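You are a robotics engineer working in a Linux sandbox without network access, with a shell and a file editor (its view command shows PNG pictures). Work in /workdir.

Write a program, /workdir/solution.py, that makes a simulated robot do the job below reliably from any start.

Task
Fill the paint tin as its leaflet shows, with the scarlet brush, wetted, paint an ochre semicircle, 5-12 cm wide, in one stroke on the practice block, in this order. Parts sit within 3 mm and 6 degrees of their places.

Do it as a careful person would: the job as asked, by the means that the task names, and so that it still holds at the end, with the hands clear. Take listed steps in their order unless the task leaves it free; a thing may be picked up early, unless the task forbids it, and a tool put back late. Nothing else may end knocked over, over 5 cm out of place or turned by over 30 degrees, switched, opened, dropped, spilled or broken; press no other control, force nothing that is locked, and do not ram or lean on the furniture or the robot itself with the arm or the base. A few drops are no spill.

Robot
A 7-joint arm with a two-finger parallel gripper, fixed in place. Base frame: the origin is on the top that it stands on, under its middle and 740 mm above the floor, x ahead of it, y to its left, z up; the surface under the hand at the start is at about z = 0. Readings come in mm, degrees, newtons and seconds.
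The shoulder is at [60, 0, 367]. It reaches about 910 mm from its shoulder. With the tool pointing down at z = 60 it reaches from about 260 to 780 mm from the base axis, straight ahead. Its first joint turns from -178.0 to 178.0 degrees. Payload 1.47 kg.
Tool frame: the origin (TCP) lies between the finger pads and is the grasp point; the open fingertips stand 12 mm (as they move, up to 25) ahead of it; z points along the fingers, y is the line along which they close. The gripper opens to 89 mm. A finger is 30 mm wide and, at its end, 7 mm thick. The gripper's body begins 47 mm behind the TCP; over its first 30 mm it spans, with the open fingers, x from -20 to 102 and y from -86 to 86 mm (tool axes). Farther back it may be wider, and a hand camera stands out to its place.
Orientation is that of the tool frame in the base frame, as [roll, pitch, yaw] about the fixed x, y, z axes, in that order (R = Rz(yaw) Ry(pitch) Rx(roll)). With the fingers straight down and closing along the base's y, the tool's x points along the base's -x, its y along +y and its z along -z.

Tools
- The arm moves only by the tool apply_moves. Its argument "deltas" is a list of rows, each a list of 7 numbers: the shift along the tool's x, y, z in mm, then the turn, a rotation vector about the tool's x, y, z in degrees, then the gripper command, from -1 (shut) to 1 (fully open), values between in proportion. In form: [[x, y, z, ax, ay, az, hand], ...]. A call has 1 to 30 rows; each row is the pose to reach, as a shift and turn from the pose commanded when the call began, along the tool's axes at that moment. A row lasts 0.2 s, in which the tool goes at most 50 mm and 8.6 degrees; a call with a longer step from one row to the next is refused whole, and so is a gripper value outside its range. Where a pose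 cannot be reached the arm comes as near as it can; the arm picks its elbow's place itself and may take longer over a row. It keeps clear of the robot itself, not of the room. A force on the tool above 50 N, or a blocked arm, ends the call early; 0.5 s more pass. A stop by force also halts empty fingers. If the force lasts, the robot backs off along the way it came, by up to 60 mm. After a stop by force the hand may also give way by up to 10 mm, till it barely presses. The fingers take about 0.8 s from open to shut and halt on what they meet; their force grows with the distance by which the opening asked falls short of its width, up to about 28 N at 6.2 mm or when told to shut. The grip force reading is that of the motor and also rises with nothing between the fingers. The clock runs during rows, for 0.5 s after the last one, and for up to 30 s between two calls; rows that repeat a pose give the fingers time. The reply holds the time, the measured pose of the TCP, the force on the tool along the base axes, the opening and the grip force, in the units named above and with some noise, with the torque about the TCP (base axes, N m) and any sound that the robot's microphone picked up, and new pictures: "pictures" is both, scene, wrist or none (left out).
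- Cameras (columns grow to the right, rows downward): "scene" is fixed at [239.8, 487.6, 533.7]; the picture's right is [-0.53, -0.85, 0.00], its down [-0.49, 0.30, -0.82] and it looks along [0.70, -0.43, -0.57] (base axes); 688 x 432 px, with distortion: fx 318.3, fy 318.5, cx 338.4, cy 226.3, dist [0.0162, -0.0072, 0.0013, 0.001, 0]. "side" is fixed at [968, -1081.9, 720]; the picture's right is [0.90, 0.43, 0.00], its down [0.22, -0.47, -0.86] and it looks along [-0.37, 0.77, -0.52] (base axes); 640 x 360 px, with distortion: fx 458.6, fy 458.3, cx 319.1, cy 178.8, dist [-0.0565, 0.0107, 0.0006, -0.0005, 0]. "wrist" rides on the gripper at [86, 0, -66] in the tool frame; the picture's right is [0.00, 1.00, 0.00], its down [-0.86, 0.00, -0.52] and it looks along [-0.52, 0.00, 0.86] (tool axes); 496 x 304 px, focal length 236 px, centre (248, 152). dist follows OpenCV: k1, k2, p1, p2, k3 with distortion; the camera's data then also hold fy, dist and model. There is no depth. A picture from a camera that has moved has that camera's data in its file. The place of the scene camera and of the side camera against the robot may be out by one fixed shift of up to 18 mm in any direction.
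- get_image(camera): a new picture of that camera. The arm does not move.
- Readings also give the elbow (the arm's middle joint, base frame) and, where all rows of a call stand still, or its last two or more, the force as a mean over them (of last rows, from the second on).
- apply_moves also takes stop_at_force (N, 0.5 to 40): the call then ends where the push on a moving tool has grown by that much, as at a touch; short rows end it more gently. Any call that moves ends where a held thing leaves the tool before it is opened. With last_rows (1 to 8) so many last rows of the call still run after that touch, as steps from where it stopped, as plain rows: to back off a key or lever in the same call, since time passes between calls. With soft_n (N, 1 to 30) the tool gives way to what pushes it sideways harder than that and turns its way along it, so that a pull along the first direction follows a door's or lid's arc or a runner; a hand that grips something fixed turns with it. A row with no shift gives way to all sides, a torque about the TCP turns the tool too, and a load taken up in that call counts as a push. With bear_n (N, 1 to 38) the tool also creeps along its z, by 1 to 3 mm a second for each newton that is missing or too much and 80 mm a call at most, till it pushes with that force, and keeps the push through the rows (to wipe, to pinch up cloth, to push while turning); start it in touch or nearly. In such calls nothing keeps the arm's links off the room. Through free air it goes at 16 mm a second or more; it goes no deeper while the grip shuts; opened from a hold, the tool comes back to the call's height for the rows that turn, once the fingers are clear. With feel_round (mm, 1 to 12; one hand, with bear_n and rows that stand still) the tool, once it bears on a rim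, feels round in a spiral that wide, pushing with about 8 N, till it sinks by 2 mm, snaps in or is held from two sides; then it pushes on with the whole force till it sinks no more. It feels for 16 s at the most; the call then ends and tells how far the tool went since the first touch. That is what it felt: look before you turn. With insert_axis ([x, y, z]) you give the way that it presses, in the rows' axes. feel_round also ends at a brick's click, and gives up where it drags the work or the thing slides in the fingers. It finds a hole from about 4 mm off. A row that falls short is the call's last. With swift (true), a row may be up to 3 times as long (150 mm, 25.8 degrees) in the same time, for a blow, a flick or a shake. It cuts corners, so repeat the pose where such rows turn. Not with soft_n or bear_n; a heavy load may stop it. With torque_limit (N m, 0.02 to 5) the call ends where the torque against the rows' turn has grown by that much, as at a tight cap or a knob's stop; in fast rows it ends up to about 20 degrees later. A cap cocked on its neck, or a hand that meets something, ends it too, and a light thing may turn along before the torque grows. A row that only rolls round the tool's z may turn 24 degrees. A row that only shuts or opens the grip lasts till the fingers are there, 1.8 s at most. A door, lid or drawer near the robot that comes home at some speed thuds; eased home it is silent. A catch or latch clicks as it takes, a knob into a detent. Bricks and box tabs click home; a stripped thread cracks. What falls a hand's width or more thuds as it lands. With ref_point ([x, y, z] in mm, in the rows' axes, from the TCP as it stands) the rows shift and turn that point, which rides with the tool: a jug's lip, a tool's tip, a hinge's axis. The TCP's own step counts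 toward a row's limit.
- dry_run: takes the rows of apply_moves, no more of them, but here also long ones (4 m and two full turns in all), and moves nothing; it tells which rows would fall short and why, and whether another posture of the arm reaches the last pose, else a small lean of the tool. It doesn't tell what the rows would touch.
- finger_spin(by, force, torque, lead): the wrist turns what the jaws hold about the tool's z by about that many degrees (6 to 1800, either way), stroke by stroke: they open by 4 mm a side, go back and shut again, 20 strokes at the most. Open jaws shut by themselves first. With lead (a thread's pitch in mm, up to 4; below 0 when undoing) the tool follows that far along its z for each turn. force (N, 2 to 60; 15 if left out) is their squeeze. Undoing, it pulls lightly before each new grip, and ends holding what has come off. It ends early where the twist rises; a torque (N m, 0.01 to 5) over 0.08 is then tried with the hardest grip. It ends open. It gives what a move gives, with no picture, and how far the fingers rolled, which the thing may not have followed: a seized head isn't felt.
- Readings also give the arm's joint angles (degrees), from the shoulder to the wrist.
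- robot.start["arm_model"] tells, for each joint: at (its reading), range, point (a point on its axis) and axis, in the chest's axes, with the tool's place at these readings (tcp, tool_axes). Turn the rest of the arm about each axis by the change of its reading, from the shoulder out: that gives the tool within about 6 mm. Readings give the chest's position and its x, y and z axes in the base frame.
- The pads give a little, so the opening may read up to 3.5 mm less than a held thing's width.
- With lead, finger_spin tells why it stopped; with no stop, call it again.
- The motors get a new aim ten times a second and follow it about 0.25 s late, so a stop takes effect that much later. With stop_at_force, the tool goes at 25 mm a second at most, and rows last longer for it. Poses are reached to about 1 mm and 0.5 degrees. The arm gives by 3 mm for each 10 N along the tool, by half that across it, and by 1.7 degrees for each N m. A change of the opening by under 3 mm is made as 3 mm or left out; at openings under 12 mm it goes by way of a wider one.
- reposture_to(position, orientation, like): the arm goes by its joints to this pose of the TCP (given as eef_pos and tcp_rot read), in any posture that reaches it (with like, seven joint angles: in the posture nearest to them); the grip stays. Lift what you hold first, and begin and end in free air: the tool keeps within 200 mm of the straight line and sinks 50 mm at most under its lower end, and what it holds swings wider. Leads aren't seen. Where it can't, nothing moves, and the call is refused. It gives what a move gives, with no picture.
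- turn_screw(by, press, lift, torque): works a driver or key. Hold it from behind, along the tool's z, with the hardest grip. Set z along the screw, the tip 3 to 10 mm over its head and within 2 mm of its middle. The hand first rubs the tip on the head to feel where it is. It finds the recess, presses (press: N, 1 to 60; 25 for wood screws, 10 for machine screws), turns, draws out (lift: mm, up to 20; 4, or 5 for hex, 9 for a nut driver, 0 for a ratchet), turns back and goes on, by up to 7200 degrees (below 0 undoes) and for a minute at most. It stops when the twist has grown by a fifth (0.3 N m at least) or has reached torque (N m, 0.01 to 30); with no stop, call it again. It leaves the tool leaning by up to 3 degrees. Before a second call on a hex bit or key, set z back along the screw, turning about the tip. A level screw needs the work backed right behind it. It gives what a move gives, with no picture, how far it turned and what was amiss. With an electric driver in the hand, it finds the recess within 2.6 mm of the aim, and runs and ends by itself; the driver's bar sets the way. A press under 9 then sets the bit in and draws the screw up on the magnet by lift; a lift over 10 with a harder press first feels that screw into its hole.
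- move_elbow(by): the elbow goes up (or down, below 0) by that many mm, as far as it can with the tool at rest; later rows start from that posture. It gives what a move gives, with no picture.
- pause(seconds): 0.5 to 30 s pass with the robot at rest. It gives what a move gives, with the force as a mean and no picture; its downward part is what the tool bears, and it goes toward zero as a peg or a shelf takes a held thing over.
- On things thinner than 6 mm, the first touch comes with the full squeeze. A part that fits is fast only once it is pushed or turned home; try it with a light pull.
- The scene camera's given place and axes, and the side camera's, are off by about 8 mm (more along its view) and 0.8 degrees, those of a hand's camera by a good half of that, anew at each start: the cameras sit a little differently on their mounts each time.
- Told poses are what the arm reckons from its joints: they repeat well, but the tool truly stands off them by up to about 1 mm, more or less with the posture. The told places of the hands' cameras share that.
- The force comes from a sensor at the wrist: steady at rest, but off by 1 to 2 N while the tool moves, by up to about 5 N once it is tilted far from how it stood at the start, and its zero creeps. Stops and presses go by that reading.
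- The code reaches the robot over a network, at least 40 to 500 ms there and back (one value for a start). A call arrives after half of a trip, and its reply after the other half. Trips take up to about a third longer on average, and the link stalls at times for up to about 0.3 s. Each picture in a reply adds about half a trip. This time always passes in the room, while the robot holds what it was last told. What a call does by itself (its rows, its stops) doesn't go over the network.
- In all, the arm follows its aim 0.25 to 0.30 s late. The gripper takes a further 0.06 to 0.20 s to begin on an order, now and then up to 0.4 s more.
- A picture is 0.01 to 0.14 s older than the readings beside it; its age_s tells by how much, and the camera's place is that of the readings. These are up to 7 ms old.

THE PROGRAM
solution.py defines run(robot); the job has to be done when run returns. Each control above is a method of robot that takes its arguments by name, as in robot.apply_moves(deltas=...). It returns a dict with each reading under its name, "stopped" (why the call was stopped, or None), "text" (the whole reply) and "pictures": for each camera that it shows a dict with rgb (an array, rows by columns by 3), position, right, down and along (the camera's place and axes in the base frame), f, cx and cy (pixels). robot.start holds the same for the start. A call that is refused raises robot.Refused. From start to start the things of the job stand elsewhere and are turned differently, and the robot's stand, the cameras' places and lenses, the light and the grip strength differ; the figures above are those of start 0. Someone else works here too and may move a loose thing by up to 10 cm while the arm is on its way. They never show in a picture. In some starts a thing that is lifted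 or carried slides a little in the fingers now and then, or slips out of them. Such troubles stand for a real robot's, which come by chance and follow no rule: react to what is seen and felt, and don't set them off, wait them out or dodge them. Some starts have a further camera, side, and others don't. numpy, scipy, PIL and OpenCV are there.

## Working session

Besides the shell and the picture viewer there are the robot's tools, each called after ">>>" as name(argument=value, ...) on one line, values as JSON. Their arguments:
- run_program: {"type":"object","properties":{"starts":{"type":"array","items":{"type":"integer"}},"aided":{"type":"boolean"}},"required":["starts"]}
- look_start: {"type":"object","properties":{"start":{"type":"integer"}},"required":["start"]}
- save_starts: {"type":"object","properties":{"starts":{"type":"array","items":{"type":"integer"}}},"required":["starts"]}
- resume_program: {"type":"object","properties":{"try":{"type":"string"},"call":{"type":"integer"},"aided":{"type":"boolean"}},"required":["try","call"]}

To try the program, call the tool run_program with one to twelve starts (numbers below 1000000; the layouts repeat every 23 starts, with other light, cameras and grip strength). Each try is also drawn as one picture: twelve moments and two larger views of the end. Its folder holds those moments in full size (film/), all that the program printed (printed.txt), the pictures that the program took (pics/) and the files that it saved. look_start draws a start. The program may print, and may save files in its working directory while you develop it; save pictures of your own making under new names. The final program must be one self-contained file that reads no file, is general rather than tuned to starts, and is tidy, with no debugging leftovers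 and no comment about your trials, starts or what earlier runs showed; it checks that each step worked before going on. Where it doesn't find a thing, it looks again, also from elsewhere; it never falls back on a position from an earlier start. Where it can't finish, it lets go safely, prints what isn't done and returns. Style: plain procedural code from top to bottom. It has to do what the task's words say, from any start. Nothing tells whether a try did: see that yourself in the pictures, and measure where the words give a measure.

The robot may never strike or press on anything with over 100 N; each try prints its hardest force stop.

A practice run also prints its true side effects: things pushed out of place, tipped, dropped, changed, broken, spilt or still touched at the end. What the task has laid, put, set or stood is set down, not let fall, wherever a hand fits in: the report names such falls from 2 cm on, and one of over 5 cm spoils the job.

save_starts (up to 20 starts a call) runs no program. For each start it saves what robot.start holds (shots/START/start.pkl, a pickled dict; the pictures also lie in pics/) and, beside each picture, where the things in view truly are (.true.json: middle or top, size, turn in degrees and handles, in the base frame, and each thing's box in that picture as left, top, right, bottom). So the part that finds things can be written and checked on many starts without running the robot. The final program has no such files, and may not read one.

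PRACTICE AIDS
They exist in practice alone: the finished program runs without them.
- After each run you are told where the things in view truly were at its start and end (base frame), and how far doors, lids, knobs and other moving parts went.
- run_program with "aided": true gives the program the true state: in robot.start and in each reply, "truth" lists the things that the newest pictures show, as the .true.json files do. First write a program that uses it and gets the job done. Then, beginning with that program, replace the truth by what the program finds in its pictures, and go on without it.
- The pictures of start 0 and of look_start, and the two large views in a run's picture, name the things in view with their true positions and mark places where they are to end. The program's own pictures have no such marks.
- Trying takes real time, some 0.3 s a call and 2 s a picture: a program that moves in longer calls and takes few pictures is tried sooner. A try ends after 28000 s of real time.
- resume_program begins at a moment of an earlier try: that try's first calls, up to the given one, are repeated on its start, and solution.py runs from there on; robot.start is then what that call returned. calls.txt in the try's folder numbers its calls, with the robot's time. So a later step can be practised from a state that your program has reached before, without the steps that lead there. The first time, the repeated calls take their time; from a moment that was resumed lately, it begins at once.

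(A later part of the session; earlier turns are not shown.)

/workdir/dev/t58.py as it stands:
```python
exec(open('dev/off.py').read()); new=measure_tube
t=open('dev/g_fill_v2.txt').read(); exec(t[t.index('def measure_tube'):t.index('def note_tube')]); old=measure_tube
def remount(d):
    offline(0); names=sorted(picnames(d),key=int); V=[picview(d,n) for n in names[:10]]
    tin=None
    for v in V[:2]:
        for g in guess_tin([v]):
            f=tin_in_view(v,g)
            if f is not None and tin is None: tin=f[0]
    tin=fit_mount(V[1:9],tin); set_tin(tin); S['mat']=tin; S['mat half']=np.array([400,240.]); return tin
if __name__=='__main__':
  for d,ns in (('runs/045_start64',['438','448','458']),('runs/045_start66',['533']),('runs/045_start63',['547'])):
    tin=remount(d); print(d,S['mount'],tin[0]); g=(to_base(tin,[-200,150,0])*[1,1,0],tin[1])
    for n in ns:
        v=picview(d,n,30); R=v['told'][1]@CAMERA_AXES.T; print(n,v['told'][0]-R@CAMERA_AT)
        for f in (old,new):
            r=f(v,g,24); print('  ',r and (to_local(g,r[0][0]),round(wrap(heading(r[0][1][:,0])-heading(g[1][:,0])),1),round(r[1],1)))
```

>>> run_program(starts=[518,519,520,521,522,523,524,525,526,527,528,529])

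```text
start 518: the program ran to its end; ended at 797 s after 405 calls; force stops 0; side effects: none; picture: runs/109_start518/film.png
truly, at the start (base frame, mm): studio paint tin middle [509.0, -184.0, 17.0], turned -45.0 degrees; lemon yellow whole pan middle [315.0, -36.0, 18.0], turned 124.0 degrees; yellow ochre whole pan middle [392.0, -32.0, 18.0], turned 62.0 degrees; orange whole pan middle [423.0, 23.0, 18.0], turned 138.0 degrees; cadmium red whole pan middle [450.0, 148.0, 18.0], turned -131.0 degrees; rose whole pan middle [296.0, 51.0, 18.0], turned 26.0 degrees; violet whole pan middle [306.0, -133.0, 10.0], turned -95.0 degrees; cobalt blue whole pan middle [320.0, 136.0, 18.0], turned -96.0 degrees; turquoise whole pan middle [231.0, 35.0, 18.0], turned 149.0 degrees; sap green whole pan middle [190.0, -201.0, 6.0], turned -172.0 degrees; burnt umber whole pan middle [191.0, -137.0, 6.0], turned -119.0 degrees; lamp black whole pan middle [239.0, -167.0, 6.0], turned 177.0 degrees; chinese white whole pan middle [563.0, 51.0, 18.0], turned 113.0 degrees; travel brush tube middle [474.0, 64.0, 24.0], turned -45.0 degrees; scarlet brush middle [767.0, -315.0, 27.0], turned 135.0 degrees; practice block middle [647.0, -336.0, 16.0], turned -45.0 degrees
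truly, at the end (base frame, mm): studio paint tin middle [509.0, -183.0, 17.0], turned -45.0 degrees; lemon yellow whole pan middle [492.0, -116.0, 22.0], turned 135.0 degrees; yellow ochre whole pan middle [509.0, -132.0, 22.0], turned 135.0 degrees; orange whole pan middle [526.0, -150.0, 22.0], turned 134.0 degrees; cadmium red whole pan middle [542.0, -166.0, 22.0], turned 135.0 degrees; rose whole pan middle [560.0, -183.0, 22.0], turned -45.0 degrees; violet whole pan middle [577.0, -200.0, 22.0], turned -45.0 degrees; cobalt blue whole pan middle [459.0, -148.0, 22.0], turned -45.0 degrees; turquoise whole pan middle [476.0, -165.0, 22.0], turned -45.0 degrees; sap green whole pan middle [493.0, -182.0, 22.0], turned -45.0 degrees; burnt umber whole pan middle [511.0, -199.0, 22.0], turned 135.0 degrees; lamp black whole pan middle [527.0, -215.0, 22.0], turned 135.0 degrees; chinese white whole pan middle [543.0, -233.0, 22.0], turned 135.0 degrees; travel brush tube middle [477.0, -216.0, 21.0], turned -45.0 degrees; scarlet brush middle [766.0, -315.0, 27.0], turned 133.0 degrees; practice block middle [647.0, -336.0, 16.0], turned -45.0 degrees
The tin is filled and the semicircle is painted.

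start 519: the program ran to its end; ended at 1044 s after 475 calls; force stops 0; side effects: none; picture: runs/109_start519/film.png
truly, at the start (base frame, mm): studio paint tin middle [230.0, 360.0, 17.0], turned -90.0 degrees; lemon yellow whole pan middle [252.0, 695.0, 18.0], turned 169.0 degrees; yellow ochre whole pan middle [132.0, 610.0, 12.0], turned -139.0 degrees; orange whole pan middle [431.0, 549.0, 18.0], turned -162.0 degrees; cadmium red whole pan middle [463.0, 608.0, 18.0], turned -114.0 degrees; rose whole pan middle [161.0, 505.0, 18.0], turned 41.0 degrees; violet whole pan middle [238.0, 580.0, 18.0], turned 78.0 degrees; cobalt blue whole pan middle [435.0, 657.0, 18.0], turned 22.0 degrees; turquoise whole pan middle [208.0, 723.0, 18.0], turned 32.0 degrees; sap green whole pan middle [160.0, 704.0, 18.0], turned -124.0 degrees; burnt umber whole pan middle [181.0, 652.0, 18.0], turned 158.0 degrees; lamp black whole pan middle [227.0, 645.0, 18.0], turned -23.0 degrees; chinese white whole pan middle [415.0, 488.0, 18.0], turned 149.0 degrees; travel brush tube middle [380.0, 560.0, 24.0], turned -90.0 degrees; scarlet brush middle [320.0, 85.0, 27.0], turned 90.0 degrees; practice block middle [220.0, 155.0, 16.0], turned -90.0 degrees
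truly, at the end (base frame, mm): studio paint tin middle [230.0, 360.0, 17.0], turned -90.0 degrees; lemon yellow whole pan middle [266.0, 419.0, 22.0], turned 90.0 degrees; yellow ochre whole pan middle [265.0, 396.0, 22.0], turned 90.0 degrees; orange whole pan middle [266.0, 373.0, 22.0], turned -90.0 degrees; cadmium red whole pan middle [265.0, 349.0, 22.0], turned 90.0 degrees; rose whole pan middle [266.0, 324.0, 22.0], turned -90.0 degrees; violet whole pan middle [266.0, 301.0, 22.0], turned -90.0 degrees; cobalt blue whole pan middle [220.0, 420.0, 22.0], turned 90.0 degrees; turquoise whole pan middle [220.0, 396.0, 22.0], turned 89.0 degrees; sap green whole pan middle [219.0, 372.0, 22.0], turned -90.0 degrees; burnt umber whole pan middle [220.0, 348.0, 22.0], turned -90.0 degrees; lamp black whole pan middle [220.0, 325.0, 22.0], turned -90.0 degrees; chinese white whole pan middle [220.0, 301.0, 22.0], turned 90.0 degrees; travel brush tube middle [184.0, 359.0, 20.0], turned -90.0 degrees; scarlet brush middle [319.0, 85.0, 27.0], turned 90.0 degrees; practice block middle [220.0, 155.0, 16.0], turned -90.0 degrees
The tin is filled and the semicircle is painted.

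start 520: the program ran to its end; ended at 997 s after 508 calls; force stops 0; side effects: none; picture: runs/109_start520/film.png
truly, at the start (base frame, mm): studio paint tin middle [230.0, 410.0, 17.0], turned -90.0 degrees; lemon yellow whole pan middle [259.0, 586.0, 18.0], turned -14.0 degrees; yellow ochre whole pan middle [174.0, 787.0, 18.0], turned 66.0 degrees; orange whole pan middle [482.0, 433.0, 10.0], turned 6.0 degrees; cadmium red whole pan middle [355.0, 697.0, 18.0], turned 29.0 degrees; rose whole pan middle [132.0, 606.0, 10.0], turned -7.0 degrees; violet whole pan middle [177.0, 678.0, 18.0], turned 28.0 degrees; cobalt blue whole pan middle [262.0, 777.0, 18.0], turned -131.0 degrees; turquoise whole pan middle [251.0, 672.0, 18.0], turned 18.0 degrees; sap green whole pan middle [90.0, 344.0, 6.0], turned 46.0 degrees; burnt umber whole pan middle [192.0, 585.0, 18.0], turned 73.0 degrees; lamp black whole pan middle [99.0, 727.0, 6.0], turned 50.0 degrees; chinese white whole pan middle [312.0, 530.0, 18.0], turned 42.0 degrees; travel brush tube middle [380.0, 610.0, 24.0], turned -90.0 degrees; scarlet brush middle [320.0, 135.0, 27.0], turned 90.0 degrees; practice block middle [220.0, 205.0, 16.0], turned -90.0 degrees
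truly, at the end (base frame, mm): studio paint tin middle [230.0, 409.0, 17.0], turned -90.0 degrees; lemon yellow whole pan middle [266.0, 469.0, 22.0], turned -91.0 degrees; yellow ochre whole pan middle [266.0, 445.0, 22.0], turned 90.0 degrees; orange whole pan middle [266.0, 421.0, 22.0], turned 90.0 degrees; cadmium red whole pan middle [266.0, 397.0, 22.0], turned -90.0 degrees; rose whole pan middle [266.0, 373.0, 22.0], turned 90.0 degrees; violet whole pan middle [266.0, 350.0, 22.0], turned -90.0 degrees; cobalt blue whole pan middle [220.0, 468.0, 22.0], turned -90.0 degrees; turquoise whole pan middle [220.0, 445.0, 22.0], turned 90.0 degrees; sap green whole pan middle [220.0, 422.0, 22.0], turned 90.0 degrees; burnt umber whole pan middle [220.0, 398.0, 22.0], turned -90.0 degrees; lamp black whole pan middle [220.0, 373.0, 22.0], turned 90.0 degrees; chinese white whole pan middle [220.0, 349.0, 22.0], turned -90.0 degrees; travel brush tube middle [183.0, 410.0, 21.0], turned -90.0 degrees; scarlet brush middle [319.0, 136.0, 27.0], turned 91.0 degrees; practice block middle [220.0, 205.0, 16.0], turned -90.0 degrees
The tin is filled and the semicircle is painted.

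start 521: the program ran to its end; ended at 990 s after 505 calls; force stops 0; side effects: none; picture: runs/109_start521/film.png
truly, at the start (base frame, mm): studio paint tin middle [241.0, 354.0, 17.0], turned -89.0 degrees; lemon yellow whole pan middle [259.0, 739.0, 18.0], turned 170.0 degrees; yellow ochre whole pan middle [254.0, 499.0, 18.0], turned 24.0 degrees; orange whole pan middle [339.0, 518.0, 18.0], turned 148.0 degrees; cadmium red whole pan middle [342.0, 737.0, 18.0], turned -51.0 degrees; rose whole pan middle [219.0, 699.0, 18.0], turned 163.0 degrees; violet whole pan middle [148.0, 592.0, 14.0], turned -96.0 degrees; cobalt blue whole pan middle [279.0, 654.0, 18.0], turned 89.0 degrees; turquoise whole pan middle [46.0, 587.0, 6.0], turned -63.0 degrees; sap green whole pan middle [145.0, 440.0, 13.0], turned -75.0 degrees; burnt umber whole pan middle [81.0, 255.0, 6.0], turned -100.0 degrees; lamp black whole pan middle [172.0, 495.0, 18.0], turned 90.0 degrees; chinese white whole pan middle [421.0, 559.0, 18.0], turned -174.0 degrees; travel brush tube middle [389.0, 556.0, 24.0], turned -89.0 degrees; scarlet brush middle [335.0, 80.0, 27.0], turned 91.0 degrees; practice block middle [234.0, 149.0, 16.0], turned -89.0 degrees
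truly, at the end (base frame, mm): studio paint tin middle [241.0, 354.0, 17.0], turned -89.0 degrees; lemon yellow whole pan middle [276.0, 414.0, 22.0], turned -90.0 degrees; yellow ochre whole pan middle [276.0, 390.0, 22.0], turned 91.0 degrees; orange whole pan middle [277.0, 367.0, 22.0], turned 91.0 degrees; cadmium red whole pan middle [277.0, 342.0, 22.0], turned 91.0 degrees; rose whole pan middle [277.0, 318.0, 22.0], turned 91.0 degrees; violet whole pan middle [277.0, 295.0, 22.0], turned 91.0 degrees; cobalt blue whole pan middle [230.0, 413.0, 22.0], turned 91.0 degrees; turquoise whole pan middle [230.0, 390.0, 22.0], turned -89.0 degrees; sap green whole pan middle [231.0, 366.0, 22.0], turned 91.0 degrees; burnt umber whole pan middle [231.0, 341.0, 22.0], turned 90.0 degrees; lamp black whole pan middle [231.0, 318.0, 22.0], turned -89.0 degrees; chinese white whole pan middle [231.0, 294.0, 22.0], turned 91.0 degrees; travel brush tube middle [195.0, 352.0, 20.0], turned -90.0 degrees; scarlet brush middle [334.0, 79.0, 27.0], turned 90.0 degrees; practice block middle [234.0, 149.0, 16.0], turned -89.0 degrees
Trying again: the fingers did not shut on the thing
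The tin is filled and the semicircle is painted.

start 522: the program ran to its end; ended at 995 s after 454 calls; force stops 0; side effects: none; picture: runs/109_start522/film.png
truly, at the start (base frame, mm): studio paint tin middle [230.0, 310.0, 17.0], turned -90.0 degrees; lemon yellow whole pan middle [256.0, 654.0, 18.0], turned 124.0 degrees; yellow ochre whole pan middle [117.0, 274.0, 6.0], turned 175.0 degrees; orange whole pan middle [454.0, 400.0, 18.0], turned 172.0 degrees; cadmium red whole pan middle [412.0, 589.0, 18.0], turned 127.0 degrees; rose whole pan middle [203.0, 460.0, 18.0], turned -7.0 degrees; violet whole pan middle [48.0, 567.0, 6.0], turned -6.0 degrees; cobalt blue whole pan middle [264.0, 421.0, 18.0], turned 97.0 degrees; turquoise whole pan middle [251.0, 610.0, 18.0], turned -96.0 degrees; sap green whole pan middle [197.0, 659.0, 18.0], turned 137.0 degrees; burnt umber whole pan middle [158.0, 504.0, 18.0], turned -78.0 degrees; lamp black whole pan middle [96.0, 585.0, 6.0], turned 129.0 degrees; chinese white whole pan middle [446.0, 498.0, 18.0], turned -20.0 degrees; travel brush tube middle [380.0, 510.0, 24.0], turned -90.0 degrees; scarlet brush middle [320.0, 35.0, 27.0], turned 90.0 degrees; practice block middle [220.0, 105.0, 16.0], turned -90.0 degrees
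truly, at the end (base frame, mm): studio paint tin middle [231.0, 310.0, 17.0], turned -90.0 degrees; lemon yellow whole pan middle [266.0, 370.0, 22.0], turned 90.0 degrees; yellow ochre whole pan middle [267.0, 345.0, 22.0], turned -90.0 degrees; orange whole pan middle [266.0, 321.0, 22.0], turned 90.0 degrees; cadmium red whole pan middle [267.0, 297.0, 22.0], turned -90.0 degrees; rose whole pan middle [267.0, 275.0, 22.0], turned -90.0 degrees; violet whole pan middle [267.0, 251.0, 22.0], turned -89.0 degrees; cobalt blue whole pan middle [221.0, 369.0, 22.0], turned -89.0 degrees; turquoise whole pan middle [221.0, 345.0, 22.0], turned -89.0 degrees; sap green whole pan middle [221.0, 321.0, 22.0], turned 90.0 degrees; burnt umber whole pan middle [221.0, 297.0, 22.0], turned 90.0 degrees; lamp black whole pan middle [221.0, 273.0, 22.0], turned 90.0 degrees; chinese white whole pan middle [221.0, 250.0, 22.0], turned 90.0 degrees; travel brush tube middle [185.0, 309.0, 20.0], turned -90.0 degrees; scarlet brush middle [320.0, 34.0, 27.0], turned 88.0 degrees; practice block middle [220.0, 105.0, 16.0], turned -90.0 degrees
The tin is filled and the semicircle is painted.

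start 523: the program ran to its end; ended at 944 s after 430 calls; force stops 0; side effects: none; picture: runs/109_start523/film.png
truly, at the start (base frame, mm): studio paint tin middle [509.0, -184.0, 17.0], turned -45.0 degrees; lemon yellow whole pan middle [415.0, -227.0, 6.0], turned 38.0 degrees; yellow ochre whole pan middle [341.0, -147.0, 14.0], turned -83.0 degrees; orange whole pan middle [555.0, 91.0, 18.0], turned -176.0 degrees; cadmium red whole pan middle [397.0, 31.0, 18.0], turned 126.0 degrees; rose whole pan middle [366.0, -57.0, 18.0], turned -82.0 degrees; violet whole pan middle [286.0, -24.0, 18.0], turned 152.0 degrees; cobalt blue whole pan middle [453.0, 168.0, 18.0], turned 57.0 degrees; turquoise whole pan middle [236.0, -140.0, 6.0], turned 132.0 degrees; sap green whole pan middle [493.0, -352.0, 6.0], turned -107.0 degrees; burnt umber whole pan middle [218.0, -206.0, 6.0], turned 137.0 degrees; lamp black whole pan middle [288.0, 47.0, 18.0], turned 88.0 degrees; chinese white whole pan middle [513.0, 130.0, 18.0], turned -176.0 degrees; travel brush tube middle [474.0, 64.0, 24.0], turned -45.0 degrees; scarlet brush middle [767.0, -315.0, 27.0], turned 135.0 degrees; practice block middle [647.0, -336.0, 16.0], turned -45.0 degrees
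truly, at the end (base frame, mm): studio paint tin middle [508.0, -184.0, 17.0], turned -45.0 degrees; lemon yellow whole pan middle [491.0, -116.0, 22.0], turned 135.0 degrees; yellow ochre whole pan middle [508.0, -132.0, 22.0], turned 135.0 degrees; orange whole pan middle [525.0, -150.0, 22.0], turned -45.0 degrees; cadmium red whole pan middle [542.0, -167.0, 22.0], turned -45.0 degrees; rose whole pan middle [558.0, -183.0, 22.0], turned -45.0 degrees; violet whole pan middle [576.0, -201.0, 22.0], turned 135.0 degrees; cobalt blue whole pan middle [459.0, -149.0, 22.0], turned 135.0 degrees; turquoise whole pan middle [475.0, -165.0, 22.0], turned -45.0 degrees; sap green whole pan middle [492.0, -182.0, 22.0], turned -45.0 degrees; burnt umber whole pan middle [509.0, -199.0, 22.0], turned 135.0 degrees; lamp black whole pan middle [526.0, -216.0, 22.0], turned 135.0 degrees; chinese white whole pan middle [543.0, -233.0, 22.0], turned 135.0 degrees; travel brush tube middle [475.0, -216.0, 20.0], turned -45.0 degrees; scarlet brush middle [766.0, -315.0, 27.0], turned 136.0 degrees; practice block middle [647.0, -336.0, 16.0], turned -45.0 degrees
Trying again: the pan did not show as it was
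The tin is filled and the semicircle is painted.

start 524: the program ran to its end; ended at 1011 s after 492 calls; force stops 0; side effects: none; picture: runs/109_start524/film.png
truly, at the start (base frame, mm): studio paint tin middle [505.0, 238.0, 17.0], turned 0.0 degrees; lemon yellow whole pan middle [273.0, 193.0, 18.0], turned 37.0 degrees; yellow ochre whole pan middle [137.0, 220.0, 18.0], turned -92.0 degrees; orange whole pan middle [385.0, 371.0, 18.0], turned 55.0 degrees; cadmium red whole pan middle [136.0, 275.0, 18.0], turned 65.0 degrees; rose whole pan middle [402.0, 134.0, 10.0], turned 65.0 degrees; violet whole pan middle [336.0, 213.0, 18.0], turned -174.0 degrees; cobalt blue whole pan middle [110.0, 341.0, 18.0], turned -176.0 degrees; turquoise whole pan middle [352.0, -43.0, 6.0], turned -135.0 degrees; sap green whole pan middle [671.0, 99.0, 6.0], turned 16.0 degrees; burnt umber whole pan middle [461.0, 127.0, 6.0], turned -23.0 degrees; lamp black whole pan middle [211.0, 155.0, 18.0], turned 84.0 degrees; chinese white whole pan middle [329.0, 351.0, 18.0], turned -114.0 degrees; travel brush tube middle [305.0, 389.0, 24.0], turned 0.0 degrees; scarlet brush middle [780.0, 327.0, 27.0], turned 180.0 degrees; practice block middle [710.0, 227.0, 16.0], turned 0.0 degrees
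truly, at the end (base frame, mm): studio paint tin middle [505.0, 238.0, 17.0], turned 0.0 degrees; lemon yellow whole pan middle [445.0, 274.0, 22.0], turned 179.0 degrees; yellow ochre whole pan middle [470.0, 274.0, 22.0], turned 0.0 degrees; orange whole pan middle [493.0, 273.0, 22.0], turned -180.0 degrees; cadmium red whole pan middle [517.0, 274.0, 22.0], turned 0.0 degrees; rose whole pan middle [541.0, 274.0, 22.0], turned 0.0 degrees; violet whole pan middle [565.0, 274.0, 22.0], turned -180.0 degrees; cobalt blue whole pan middle [446.0, 228.0, 22.0], turned -1.0 degrees; turquoise whole pan middle [470.0, 228.0, 22.0], turned 0.0 degrees; sap green whole pan middle [493.0, 228.0, 22.0], turned -180.0 degrees; burnt umber whole pan middle [517.0, 228.0, 22.0], turned -180.0 degrees; lamp black whole pan middle [541.0, 228.0, 22.0], turned 180.0 degrees; chinese white whole pan middle [564.0, 228.0, 22.0], turned -179.0 degrees; travel brush tube middle [505.0, 192.0, 20.0], turned -1.0 degrees; scarlet brush middle [781.0, 327.0, 27.0], turned 176.0 degrees; practice block middle [710.0, 228.0, 16.0], turned 0.0 degrees
Trying again: the pan did not show as it was
The tin is filled and the semicircle is painted.

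start 525: the program ran to its end; ended at 1032 s after 507 calls; force stops 0; side effects: none; picture: runs/109_start525/film.png
truly, at the start (base frame, mm): studio paint tin middle [237.0, 349.0, 17.0], turned -92.0 degrees; lemon yellow whole pan middle [224.0, 501.0, 18.0], turned 78.0 degrees; yellow ochre whole pan middle [177.0, 716.0, 18.0], turned 31.0 degrees; orange whole pan middle [447.0, 267.0, 18.0], turned -155.0 degrees; cadmium red whole pan middle [393.0, 667.0, 18.0], turned 90.0 degrees; rose whole pan middle [66.0, 592.0, 6.0], turned 170.0 degrees; violet whole pan middle [89.0, 504.0, 6.0], turned -96.0 degrees; cobalt blue whole pan middle [345.0, 690.0, 18.0], turned -10.0 degrees; turquoise whole pan middle [157.0, 612.0, 15.0], turned 68.0 degrees; sap green whole pan middle [208.0, 660.0, 18.0], turned 59.0 degrees; burnt umber whole pan middle [235.0, 601.0, 18.0], turned -37.0 degrees; lamp black whole pan middle [196.0, 551.0, 18.0], turned 60.0 degrees; chinese white whole pan middle [345.0, 471.0, 18.0], turned 10.0 degrees; travel brush tube middle [395.0, 543.0, 24.0], turned -92.0 degrees; scarlet brush middle [316.0, 71.0, 27.0], turned 88.0 degrees; practice block middle [219.0, 145.0, 16.0], turned -92.0 degrees
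truly, at the end (base frame, mm): studio paint tin middle [237.0, 350.0, 17.0], turned -92.0 degrees; lemon yellow whole pan middle [275.0, 408.0, 22.0], turned 88.0 degrees; yellow ochre whole pan middle [274.0, 384.0, 22.0], turned -92.0 degrees; orange whole pan middle [273.0, 361.0, 22.0], turned -92.0 degrees; cadmium red whole pan middle [272.0, 337.0, 22.0], turned -92.0 degrees; rose whole pan middle [271.0, 313.0, 22.0], turned 88.0 degrees; violet whole pan middle [270.0, 289.0, 22.0], turned 89.0 degrees; cobalt blue whole pan middle [229.0, 410.0, 22.0], turned -92.0 degrees; turquoise whole pan middle [228.0, 386.0, 22.0], turned 88.0 degrees; sap green whole pan middle [227.0, 362.0, 22.0], turned 88.0 degrees; burnt umber whole pan middle [226.0, 339.0, 22.0], turned 88.0 degrees; lamp black whole pan middle [225.0, 315.0, 22.0], turned -92.0 degrees; chinese white whole pan middle [225.0, 291.0, 22.0], turned -92.0 degrees; travel brush tube middle [191.0, 352.0, 20.0], turned -92.0 degrees; scarlet brush middle [315.0, 72.0, 27.0], turned 87.0 degrees; practice block middle [219.0, 145.0, 16.0], turned -92.0 degrees
Trying again: the thing slipped out of the fingers
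Trying again: the arm stopped on its way (the held thing left the tool; the commanded pose is now the measured one)
The tin is filled and the semicircle is painted.

start 526: the program ran to its end; ended at 1122 s after 584 calls; force stops 0; side effects: none; picture: runs/109_start526/film.png
truly, at the start (base frame, mm): studio paint tin middle [453.0, 127.0, 17.0], turned -135.0 degrees; lemon yellow whole pan middle [577.0, 305.0, 18.0], turned 44.0 degrees; yellow ochre whole pan middle [592.0, 403.0, 12.0], turned -132.0 degrees; orange whole pan middle [755.0, 132.0, 18.0], turned 37.0 degrees; cadmium red whole pan middle [779.0, 312.0, 18.0], turned 168.0 degrees; rose whole pan middle [717.0, 355.0, 18.0], turned 166.0 degrees; violet whole pan middle [269.0, 139.0, 6.0], turned -167.0 degrees; cobalt blue whole pan middle [616.0, 240.0, 18.0], turned 19.0 degrees; turquoise whole pan middle [634.0, 351.0, 18.0], turned 91.0 degrees; sap green whole pan middle [653.0, 456.0, 14.0], turned -133.0 degrees; burnt umber whole pan middle [323.0, 139.0, 10.0], turned 135.0 degrees; lamp black whole pan middle [389.0, 214.0, 10.0], turned -75.0 degrees; chinese white whole pan middle [637.0, -34.0, 13.0], turned 101.0 degrees; travel brush tube middle [700.0, 162.0, 24.0], turned -135.0 degrees; scarlet brush middle [322.0, -131.0, 27.0], turned 45.0 degrees; practice block middle [301.0, -11.0, 16.0], turned -135.0 degrees
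truly, at the end (base frame, mm): studio paint tin middle [453.0, 127.0, 17.0], turned -135.0 degrees; lemon yellow whole pan middle [520.0, 143.0, 22.0], turned 45.0 degrees; yellow ochre whole pan middle [503.0, 128.0, 22.0], turned -135.0 degrees; orange whole pan middle [486.0, 110.0, 22.0], turned 45.0 degrees; cadmium red whole pan middle [470.0, 93.0, 22.0], turned -135.0 degrees; rose whole pan middle [453.0, 77.0, 22.0], turned -135.0 degrees; violet whole pan middle [436.0, 59.0, 22.0], turned 45.0 degrees; cobalt blue whole pan middle [488.0, 176.0, 22.0], turned 45.0 degrees; turquoise whole pan middle [471.0, 159.0, 22.0], turned 45.0 degrees; sap green whole pan middle [454.0, 142.0, 22.0], turned -134.0 degrees; burnt umber whole pan middle [438.0, 126.0, 22.0], turned -135.0 degrees; lamp black whole pan middle [421.0, 109.0, 22.0], turned -135.0 degrees; chinese white whole pan middle [404.0, 92.0, 22.0], turned 45.0 degrees; travel brush tube middle [420.0, 160.0, 20.0], turned -135.0 degrees; scarlet brush middle [322.0, -130.0, 27.0], turned 45.0 degrees; practice block middle [301.0, -11.0, 16.0], turned -135.0 degrees
Trying again: the arm stopped on its way (the held thing left the tool; the commanded pose is now the measured one)
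The tin is filled and the semicircle is painted.

start 527: the program ran to its end; ended at 930 s after 481 calls; force stops 0; side effects: none; picture: runs/109_start527/film.png
truly, at the start (base frame, mm): studio paint tin middle [230.0, 310.0, 17.0], turned -90.0 degrees; lemon yellow whole pan middle [249.0, 518.0, 18.0], turned -103.0 degrees; yellow ochre whole pan middle [131.0, 233.0, 12.0], turned -79.0 degrees; orange whole pan middle [340.0, 492.0, 18.0], turned 121.0 degrees; cadmium red whole pan middle [325.0, 565.0, 18.0], turned -176.0 degrees; rose whole pan middle [254.0, 453.0, 18.0], turned 120.0 degrees; violet whole pan middle [162.0, 677.0, 18.0], turned -66.0 degrees; cobalt blue whole pan middle [441.0, 547.0, 18.0], turned -140.0 degrees; turquoise whole pan middle [82.0, 637.0, 6.0], turned 51.0 degrees; sap green whole pan middle [125.0, 350.0, 6.0], turned 108.0 degrees; burnt umber whole pan middle [204.0, 466.0, 18.0], turned 97.0 degrees; lamp black whole pan middle [131.0, 552.0, 6.0], turned 18.0 degrees; chinese white whole pan middle [443.0, 326.0, 18.0], turned -95.0 degrees; travel brush tube middle [380.0, 510.0, 24.0], turned -90.0 degrees; scarlet brush middle [320.0, 35.0, 27.0], turned 90.0 degrees; practice block middle [220.0, 105.0, 16.0], turned -90.0 degrees
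truly, at the end (base frame, mm): studio paint tin middle [230.0, 310.0, 17.0], turned -90.0 degrees; lemon yellow whole pan middle [266.0, 370.0, 22.0], turned -90.0 degrees; yellow ochre whole pan middle [266.0, 346.0, 22.0], turned -90.0 degrees; orange whole pan middle [265.0, 323.0, 22.0], turned -90.0 degrees; cadmium red whole pan middle [265.0, 298.0, 22.0], turned -90.0 degrees; rose whole pan middle [265.0, 275.0, 22.0], turned 90.0 degrees; violet whole pan middle [266.0, 251.0, 22.0], turned -90.0 degrees; cobalt blue whole pan middle [220.0, 370.0, 22.0], turned -90.0 degrees; turquoise whole pan middle [219.0, 346.0, 22.0], turned 90.0 degrees; sap green whole pan middle [219.0, 322.0, 22.0], turned -90.0 degrees; burnt umber whole pan middle [220.0, 299.0, 22.0], turned -90.0 degrees; lamp black whole pan middle [219.0, 275.0, 22.0], turned -90.0 degrees; chinese white whole pan middle [220.0, 251.0, 22.0], turned -89.0 degrees; travel brush tube middle [184.0, 310.0, 20.0], turned -90.0 degrees; scarlet brush middle [319.0, 36.0, 27.0], turned 91.0 degrees; practice block middle [220.0, 105.0, 16.0], turned -90.0 degrees
Trying again: the pan did not show as it was
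The tin is filled and the semicircle is painted.

start 528: the program ran to its end; ended at 998 s after 510 calls; force stops 0; side effects: none; picture: runs/109_start528/film.png
truly, at the start (base frame, mm): studio paint tin middle [490.0, 230.0, 17.0], turned 0.0 degrees; lemon yellow whole pan middle [270.0, 127.0, 6.0], turned 171.0 degrees; yellow ochre whole pan middle [269.0, -20.0, 6.0], turned 55.0 degrees; orange whole pan middle [465.0, 478.0, 6.0], turned -96.0 degrees; cadmium red whole pan middle [118.0, 281.0, 18.0], turned 85.0 degrees; rose whole pan middle [423.0, 123.0, 10.0], turned -51.0 degrees; violet whole pan middle [330.0, 237.0, 18.0], turned -93.0 degrees; cobalt blue whole pan middle [208.0, 376.0, 18.0], turned 177.0 degrees; turquoise whole pan middle [165.0, 243.0, 18.0], turned -118.0 degrees; sap green whole pan middle [308.0, 178.0, 18.0], turned 72.0 degrees; burnt umber whole pan middle [197.0, 191.0, 18.0], turned -49.0 degrees; lamp black whole pan middle [174.0, 121.0, 10.0], turned -91.0 degrees; chinese white whole pan middle [280.0, 297.0, 18.0], turned -117.0 degrees; travel brush tube middle [290.0, 380.0, 24.0], turned 0.0 degrees; scarlet brush middle [765.0, 320.0, 27.0], turned 180.0 degrees; practice block middle [695.0, 220.0, 16.0], turned 0.0 degrees
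truly, at the end (base frame, mm): studio paint tin middle [490.0, 230.0, 17.0], turned 0.0 degrees; lemon yellow whole pan middle [430.0, 265.0, 22.0], turned 180.0 degrees; yellow ochre whole pan middle [454.0, 266.0, 22.0], turned -180.0 degrees; orange whole pan middle [478.0, 265.0, 22.0], turned -180.0 degrees; cadmium red whole pan middle [502.0, 265.0, 22.0], turned 0.0 degrees; rose whole pan middle [525.0, 265.0, 22.0], turned 0.0 degrees; violet whole pan middle [550.0, 265.0, 22.0], turned -180.0 degrees; cobalt blue whole pan middle [430.0, 219.0, 22.0], turned 0.0 degrees; turquoise whole pan middle [454.0, 219.0, 22.0], turned 0.0 degrees; sap green whole pan middle [478.0, 220.0, 22.0], turned -179.0 degrees; burnt umber whole pan middle [502.0, 219.0, 22.0], turned -180.0 degrees; lamp black whole pan middle [525.0, 219.0, 22.0], turned 0.0 degrees; chinese white whole pan middle [550.0, 220.0, 22.0], turned 180.0 degrees; travel brush tube middle [490.0, 184.0, 21.0], turned 0.0 degrees; scarlet brush middle [766.0, 318.0, 27.0], turned -178.0 degrees; practice block middle [695.0, 220.0, 16.0], turned 0.0 degrees
The tin is filled and the semicircle is painted.

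start 529: the program ran to its end; ended at 1012 s after 478 calls; force stops 0; side effects: none; picture: runs/109_start529/film.png
truly, at the start (base frame, mm): studio paint tin middle [501.0, -149.0, 17.0], turned -45.0 degrees; lemon yellow whole pan middle [238.0, 6.0, 18.0], turned -120.0 degrees; yellow ochre whole pan middle [226.0, 84.0, 18.0], turned 141.0 degrees; orange whole pan middle [423.0, 45.0, 18.0], turned -73.0 degrees; cadmium red whole pan middle [348.0, 174.0, 18.0], turned 84.0 degrees; rose whole pan middle [233.0, -52.0, 6.0], turned 75.0 degrees; violet whole pan middle [253.0, -119.0, 6.0], turned -110.0 degrees; cobalt blue whole pan middle [371.0, 127.0, 18.0], turned -123.0 degrees; turquoise whole pan middle [346.0, -29.0, 18.0], turned -84.0 degrees; sap green whole pan middle [408.0, -73.0, 18.0], turned -130.0 degrees; burnt umber whole pan middle [418.0, -207.0, 6.0], turned 23.0 degrees; lamp black whole pan middle [482.0, -267.0, 6.0], turned -143.0 degrees; chinese white whole pan middle [644.0, 14.0, 18.0], turned 107.0 degrees; travel brush tube middle [468.0, 99.0, 24.0], turned -45.0 degrees; scarlet brush middle [759.0, -281.0, 27.0], turned 135.0 degrees; practice block middle [638.0, -302.0, 16.0], turned -45.0 degrees
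truly, at the end (base frame, mm): studio paint tin middle [501.0, -149.0, 17.0], turned -45.0 degrees; lemon yellow whole pan middle [485.0, -81.0, 22.0], turned -46.0 degrees; yellow ochre whole pan middle [503.0, -98.0, 22.0], turned -45.0 degrees; orange whole pan middle [518.0, -115.0, 22.0], turned -45.0 degrees; cadmium red whole pan middle [535.0, -132.0, 22.0], turned -46.0 degrees; rose whole pan middle [552.0, -149.0, 22.0], turned -45.0 degrees; violet whole pan middle [568.0, -166.0, 22.0], turned -45.0 degrees; cobalt blue whole pan middle [452.0, -113.0, 22.0], turned -45.0 degrees; turquoise whole pan middle [469.0, -130.0, 22.0], turned -45.0 degrees; sap green whole pan middle [486.0, -148.0, 22.0], turned -45.0 degrees; burnt umber whole pan middle [503.0, -165.0, 22.0], turned -45.0 degrees; lamp black whole pan middle [519.0, -181.0, 22.0], turned -45.0 degrees; chinese white whole pan middle [536.0, -198.0, 22.0], turned -45.0 degrees; travel brush tube middle [469.0, -181.0, 20.0], turned -45.0 degrees; scarlet brush middle [759.0, -283.0, 27.0], turned 155.0 degrees; practice block middle [638.0, -302.0, 16.0], turned -45.0 degrees
The tin is filled and the semicircle is painted.
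```

```bash
cd /workdir; python3 dev/review.py 109
```

```text
518 figures (w x h mm): [(74.5, 47.0)] rgb [208. 171.  81.]
519 figures (w x h mm): [(78.5, 47.5)] rgb [215. 177.  93.]
520 figures (w x h mm): [(78.5, 48.0)] rgb [203. 157.  72.]
521 figures (w x h mm): [(77.0, 48.5)] rgb [208. 139.  30.]
522 figures (w x h mm): [(75.5, 46.5)] rgb [196. 165.  84.]
523 figures (w x h mm): [(76.5, 46.0)] rgb [170. 128.  51.]
524 figures (w x h mm): [(78.5, 47.0)] rgb [175. 109.  25.]
525 figures (w x h mm): [(76.0, 48.5)] rgb [207. 144.  47.]
526 figures (w x h mm): [(77.5, 46.0)] rgb [241. 198. 111.]
527 figures (w x h mm): [(76.5, 48.0)] rgb [185. 154.  72.]
528 figures (w x h mm): [(77.0, 46.5)] rgb [184. 144.  63.]
529 figures (w x h mm): [(77.5, 48.0)] rgb [189. 150.  64.]
```

View /workdir/v/a.png

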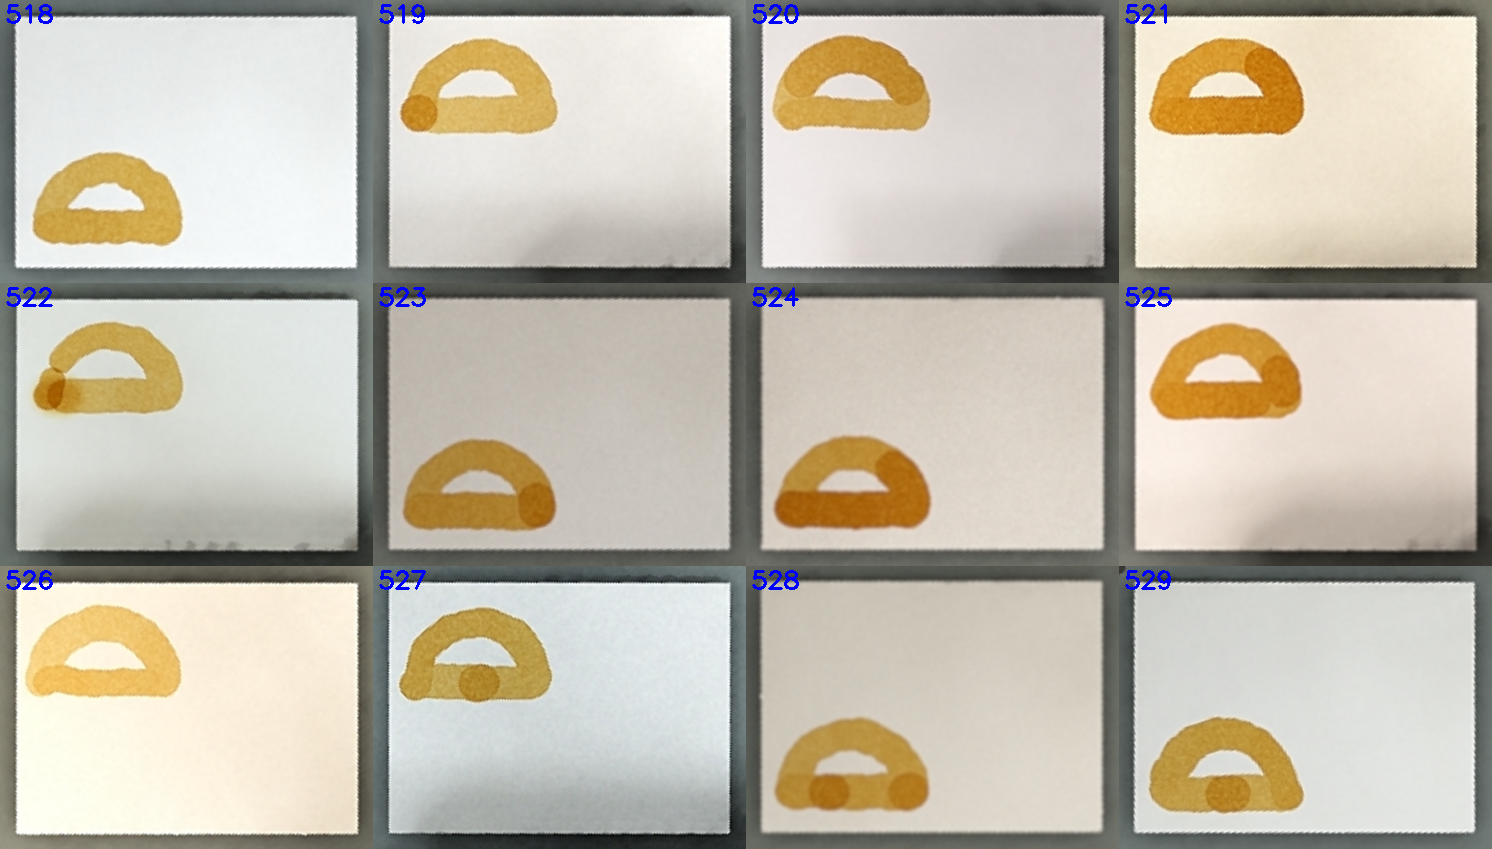

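View /workdir/v/b.png

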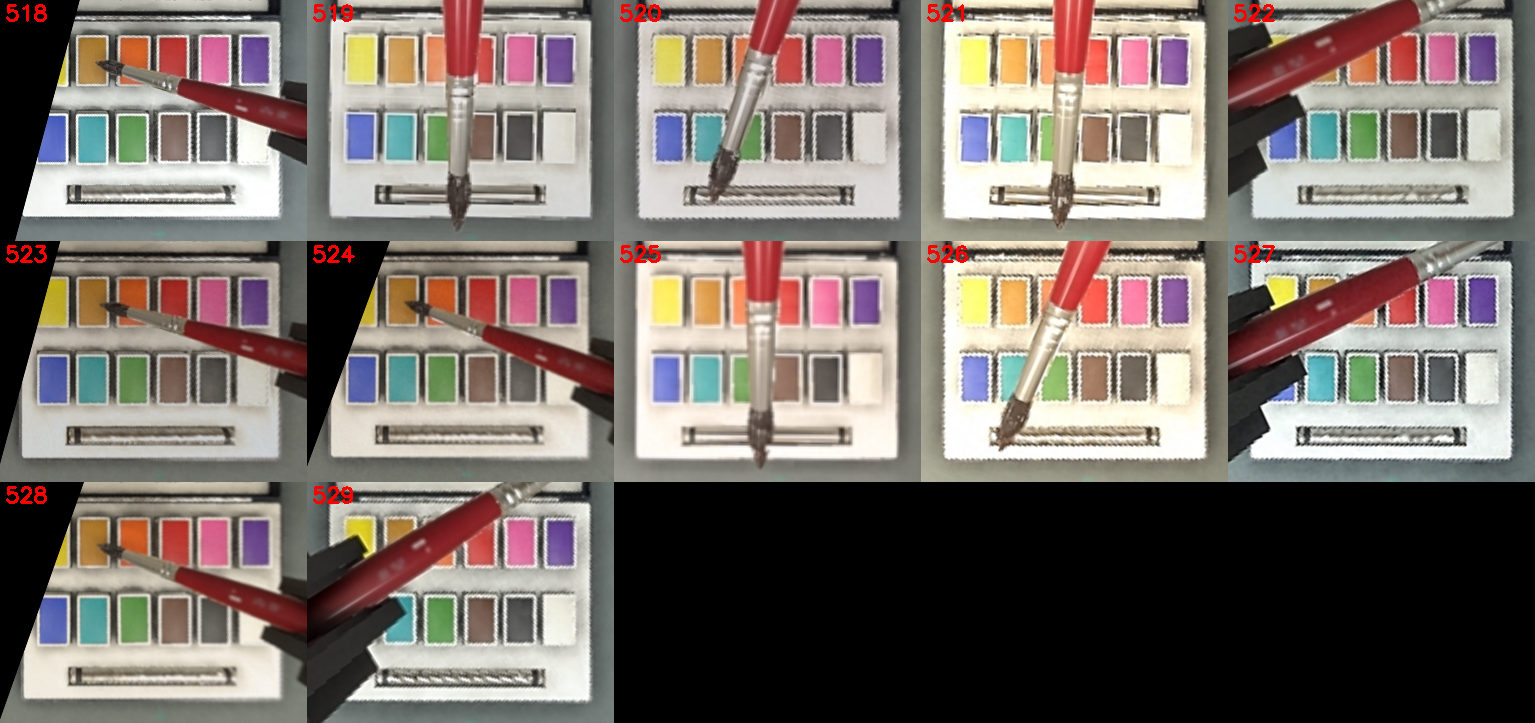

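```bash
cd /workdir; python3 dev/t130.py runs/109_start522 runs/109_start527 runs/109_start528 runs/109_start529; ls dev/p; grep -n "STROKE\|def stroke\|def plan_stroke\|def figure\|def paper_frame\|def go_to_stage\|def lift_brush\|def run_rows\|def measure_brush" solution.py
```

```text
522 base profile [0.04 0.52 0.59 0.83 0.83 0.79 0.5  0.48 0.41 0.28 0.27 0.25 0.26 0.27 0.29 0.29 0.29 0.32 0.28 0.31 0.32 0.28 0.31 0.28 0.29 0.09]
527 base profile [0.2  0.35 0.37 0.38 0.37 0.39 0.29 0.27 0.29 0.29 0.48 0.48 0.44 0.47 0.53 0.51 0.55 0.33 0.33 0.35 0.34 0.37 0.35 0.33 0.33 0.24]
528 base profile [0.26 0.41 0.37 0.39 0.39 0.4  0.62 0.55 0.61 0.57 0.56 0.61 0.58 0.35 0.33 0.34 0.35 0.33 0.31 0.47 0.52 0.49 0.49 0.53 0.49 0.49]
529 base profile [0.12 0.36 0.36 0.35 0.34 0.34 0.33 0.33 0.32 0.37 0.48 0.49 0.54 0.5  0.5  0.49 0.47 0.33 0.31 0.3  0.29 0.38 0.38 0.4  0.41 0.4 ]
a_head.py
b_arm.py
c_cam.py
d_survey.py
e_pan.py
f_find.py
g_fill.py
h_paint.py
y_main.py
z_collect.py
44:RUB_FEED, STROKE_FEED, LAST_SLOPE = 6.0, 64.0, 19.0
308:def run_rows(poses, **options):
1960:def measure_brush(view):
2002:def paper_frame(place):
2009:def stroke_path(hold, yaw, slope):
2019:        paths.append(landing + [(tip, slope + (LAST_SLOPE - slope) * part, 3 + (STROKE_FEED - 3) * part)
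2114:def go_to_stage(name):
2144:def lift_brush(feed, level):
2183:    lift_brush(STROKE_FEED - 1, PAPER_TOP)
```

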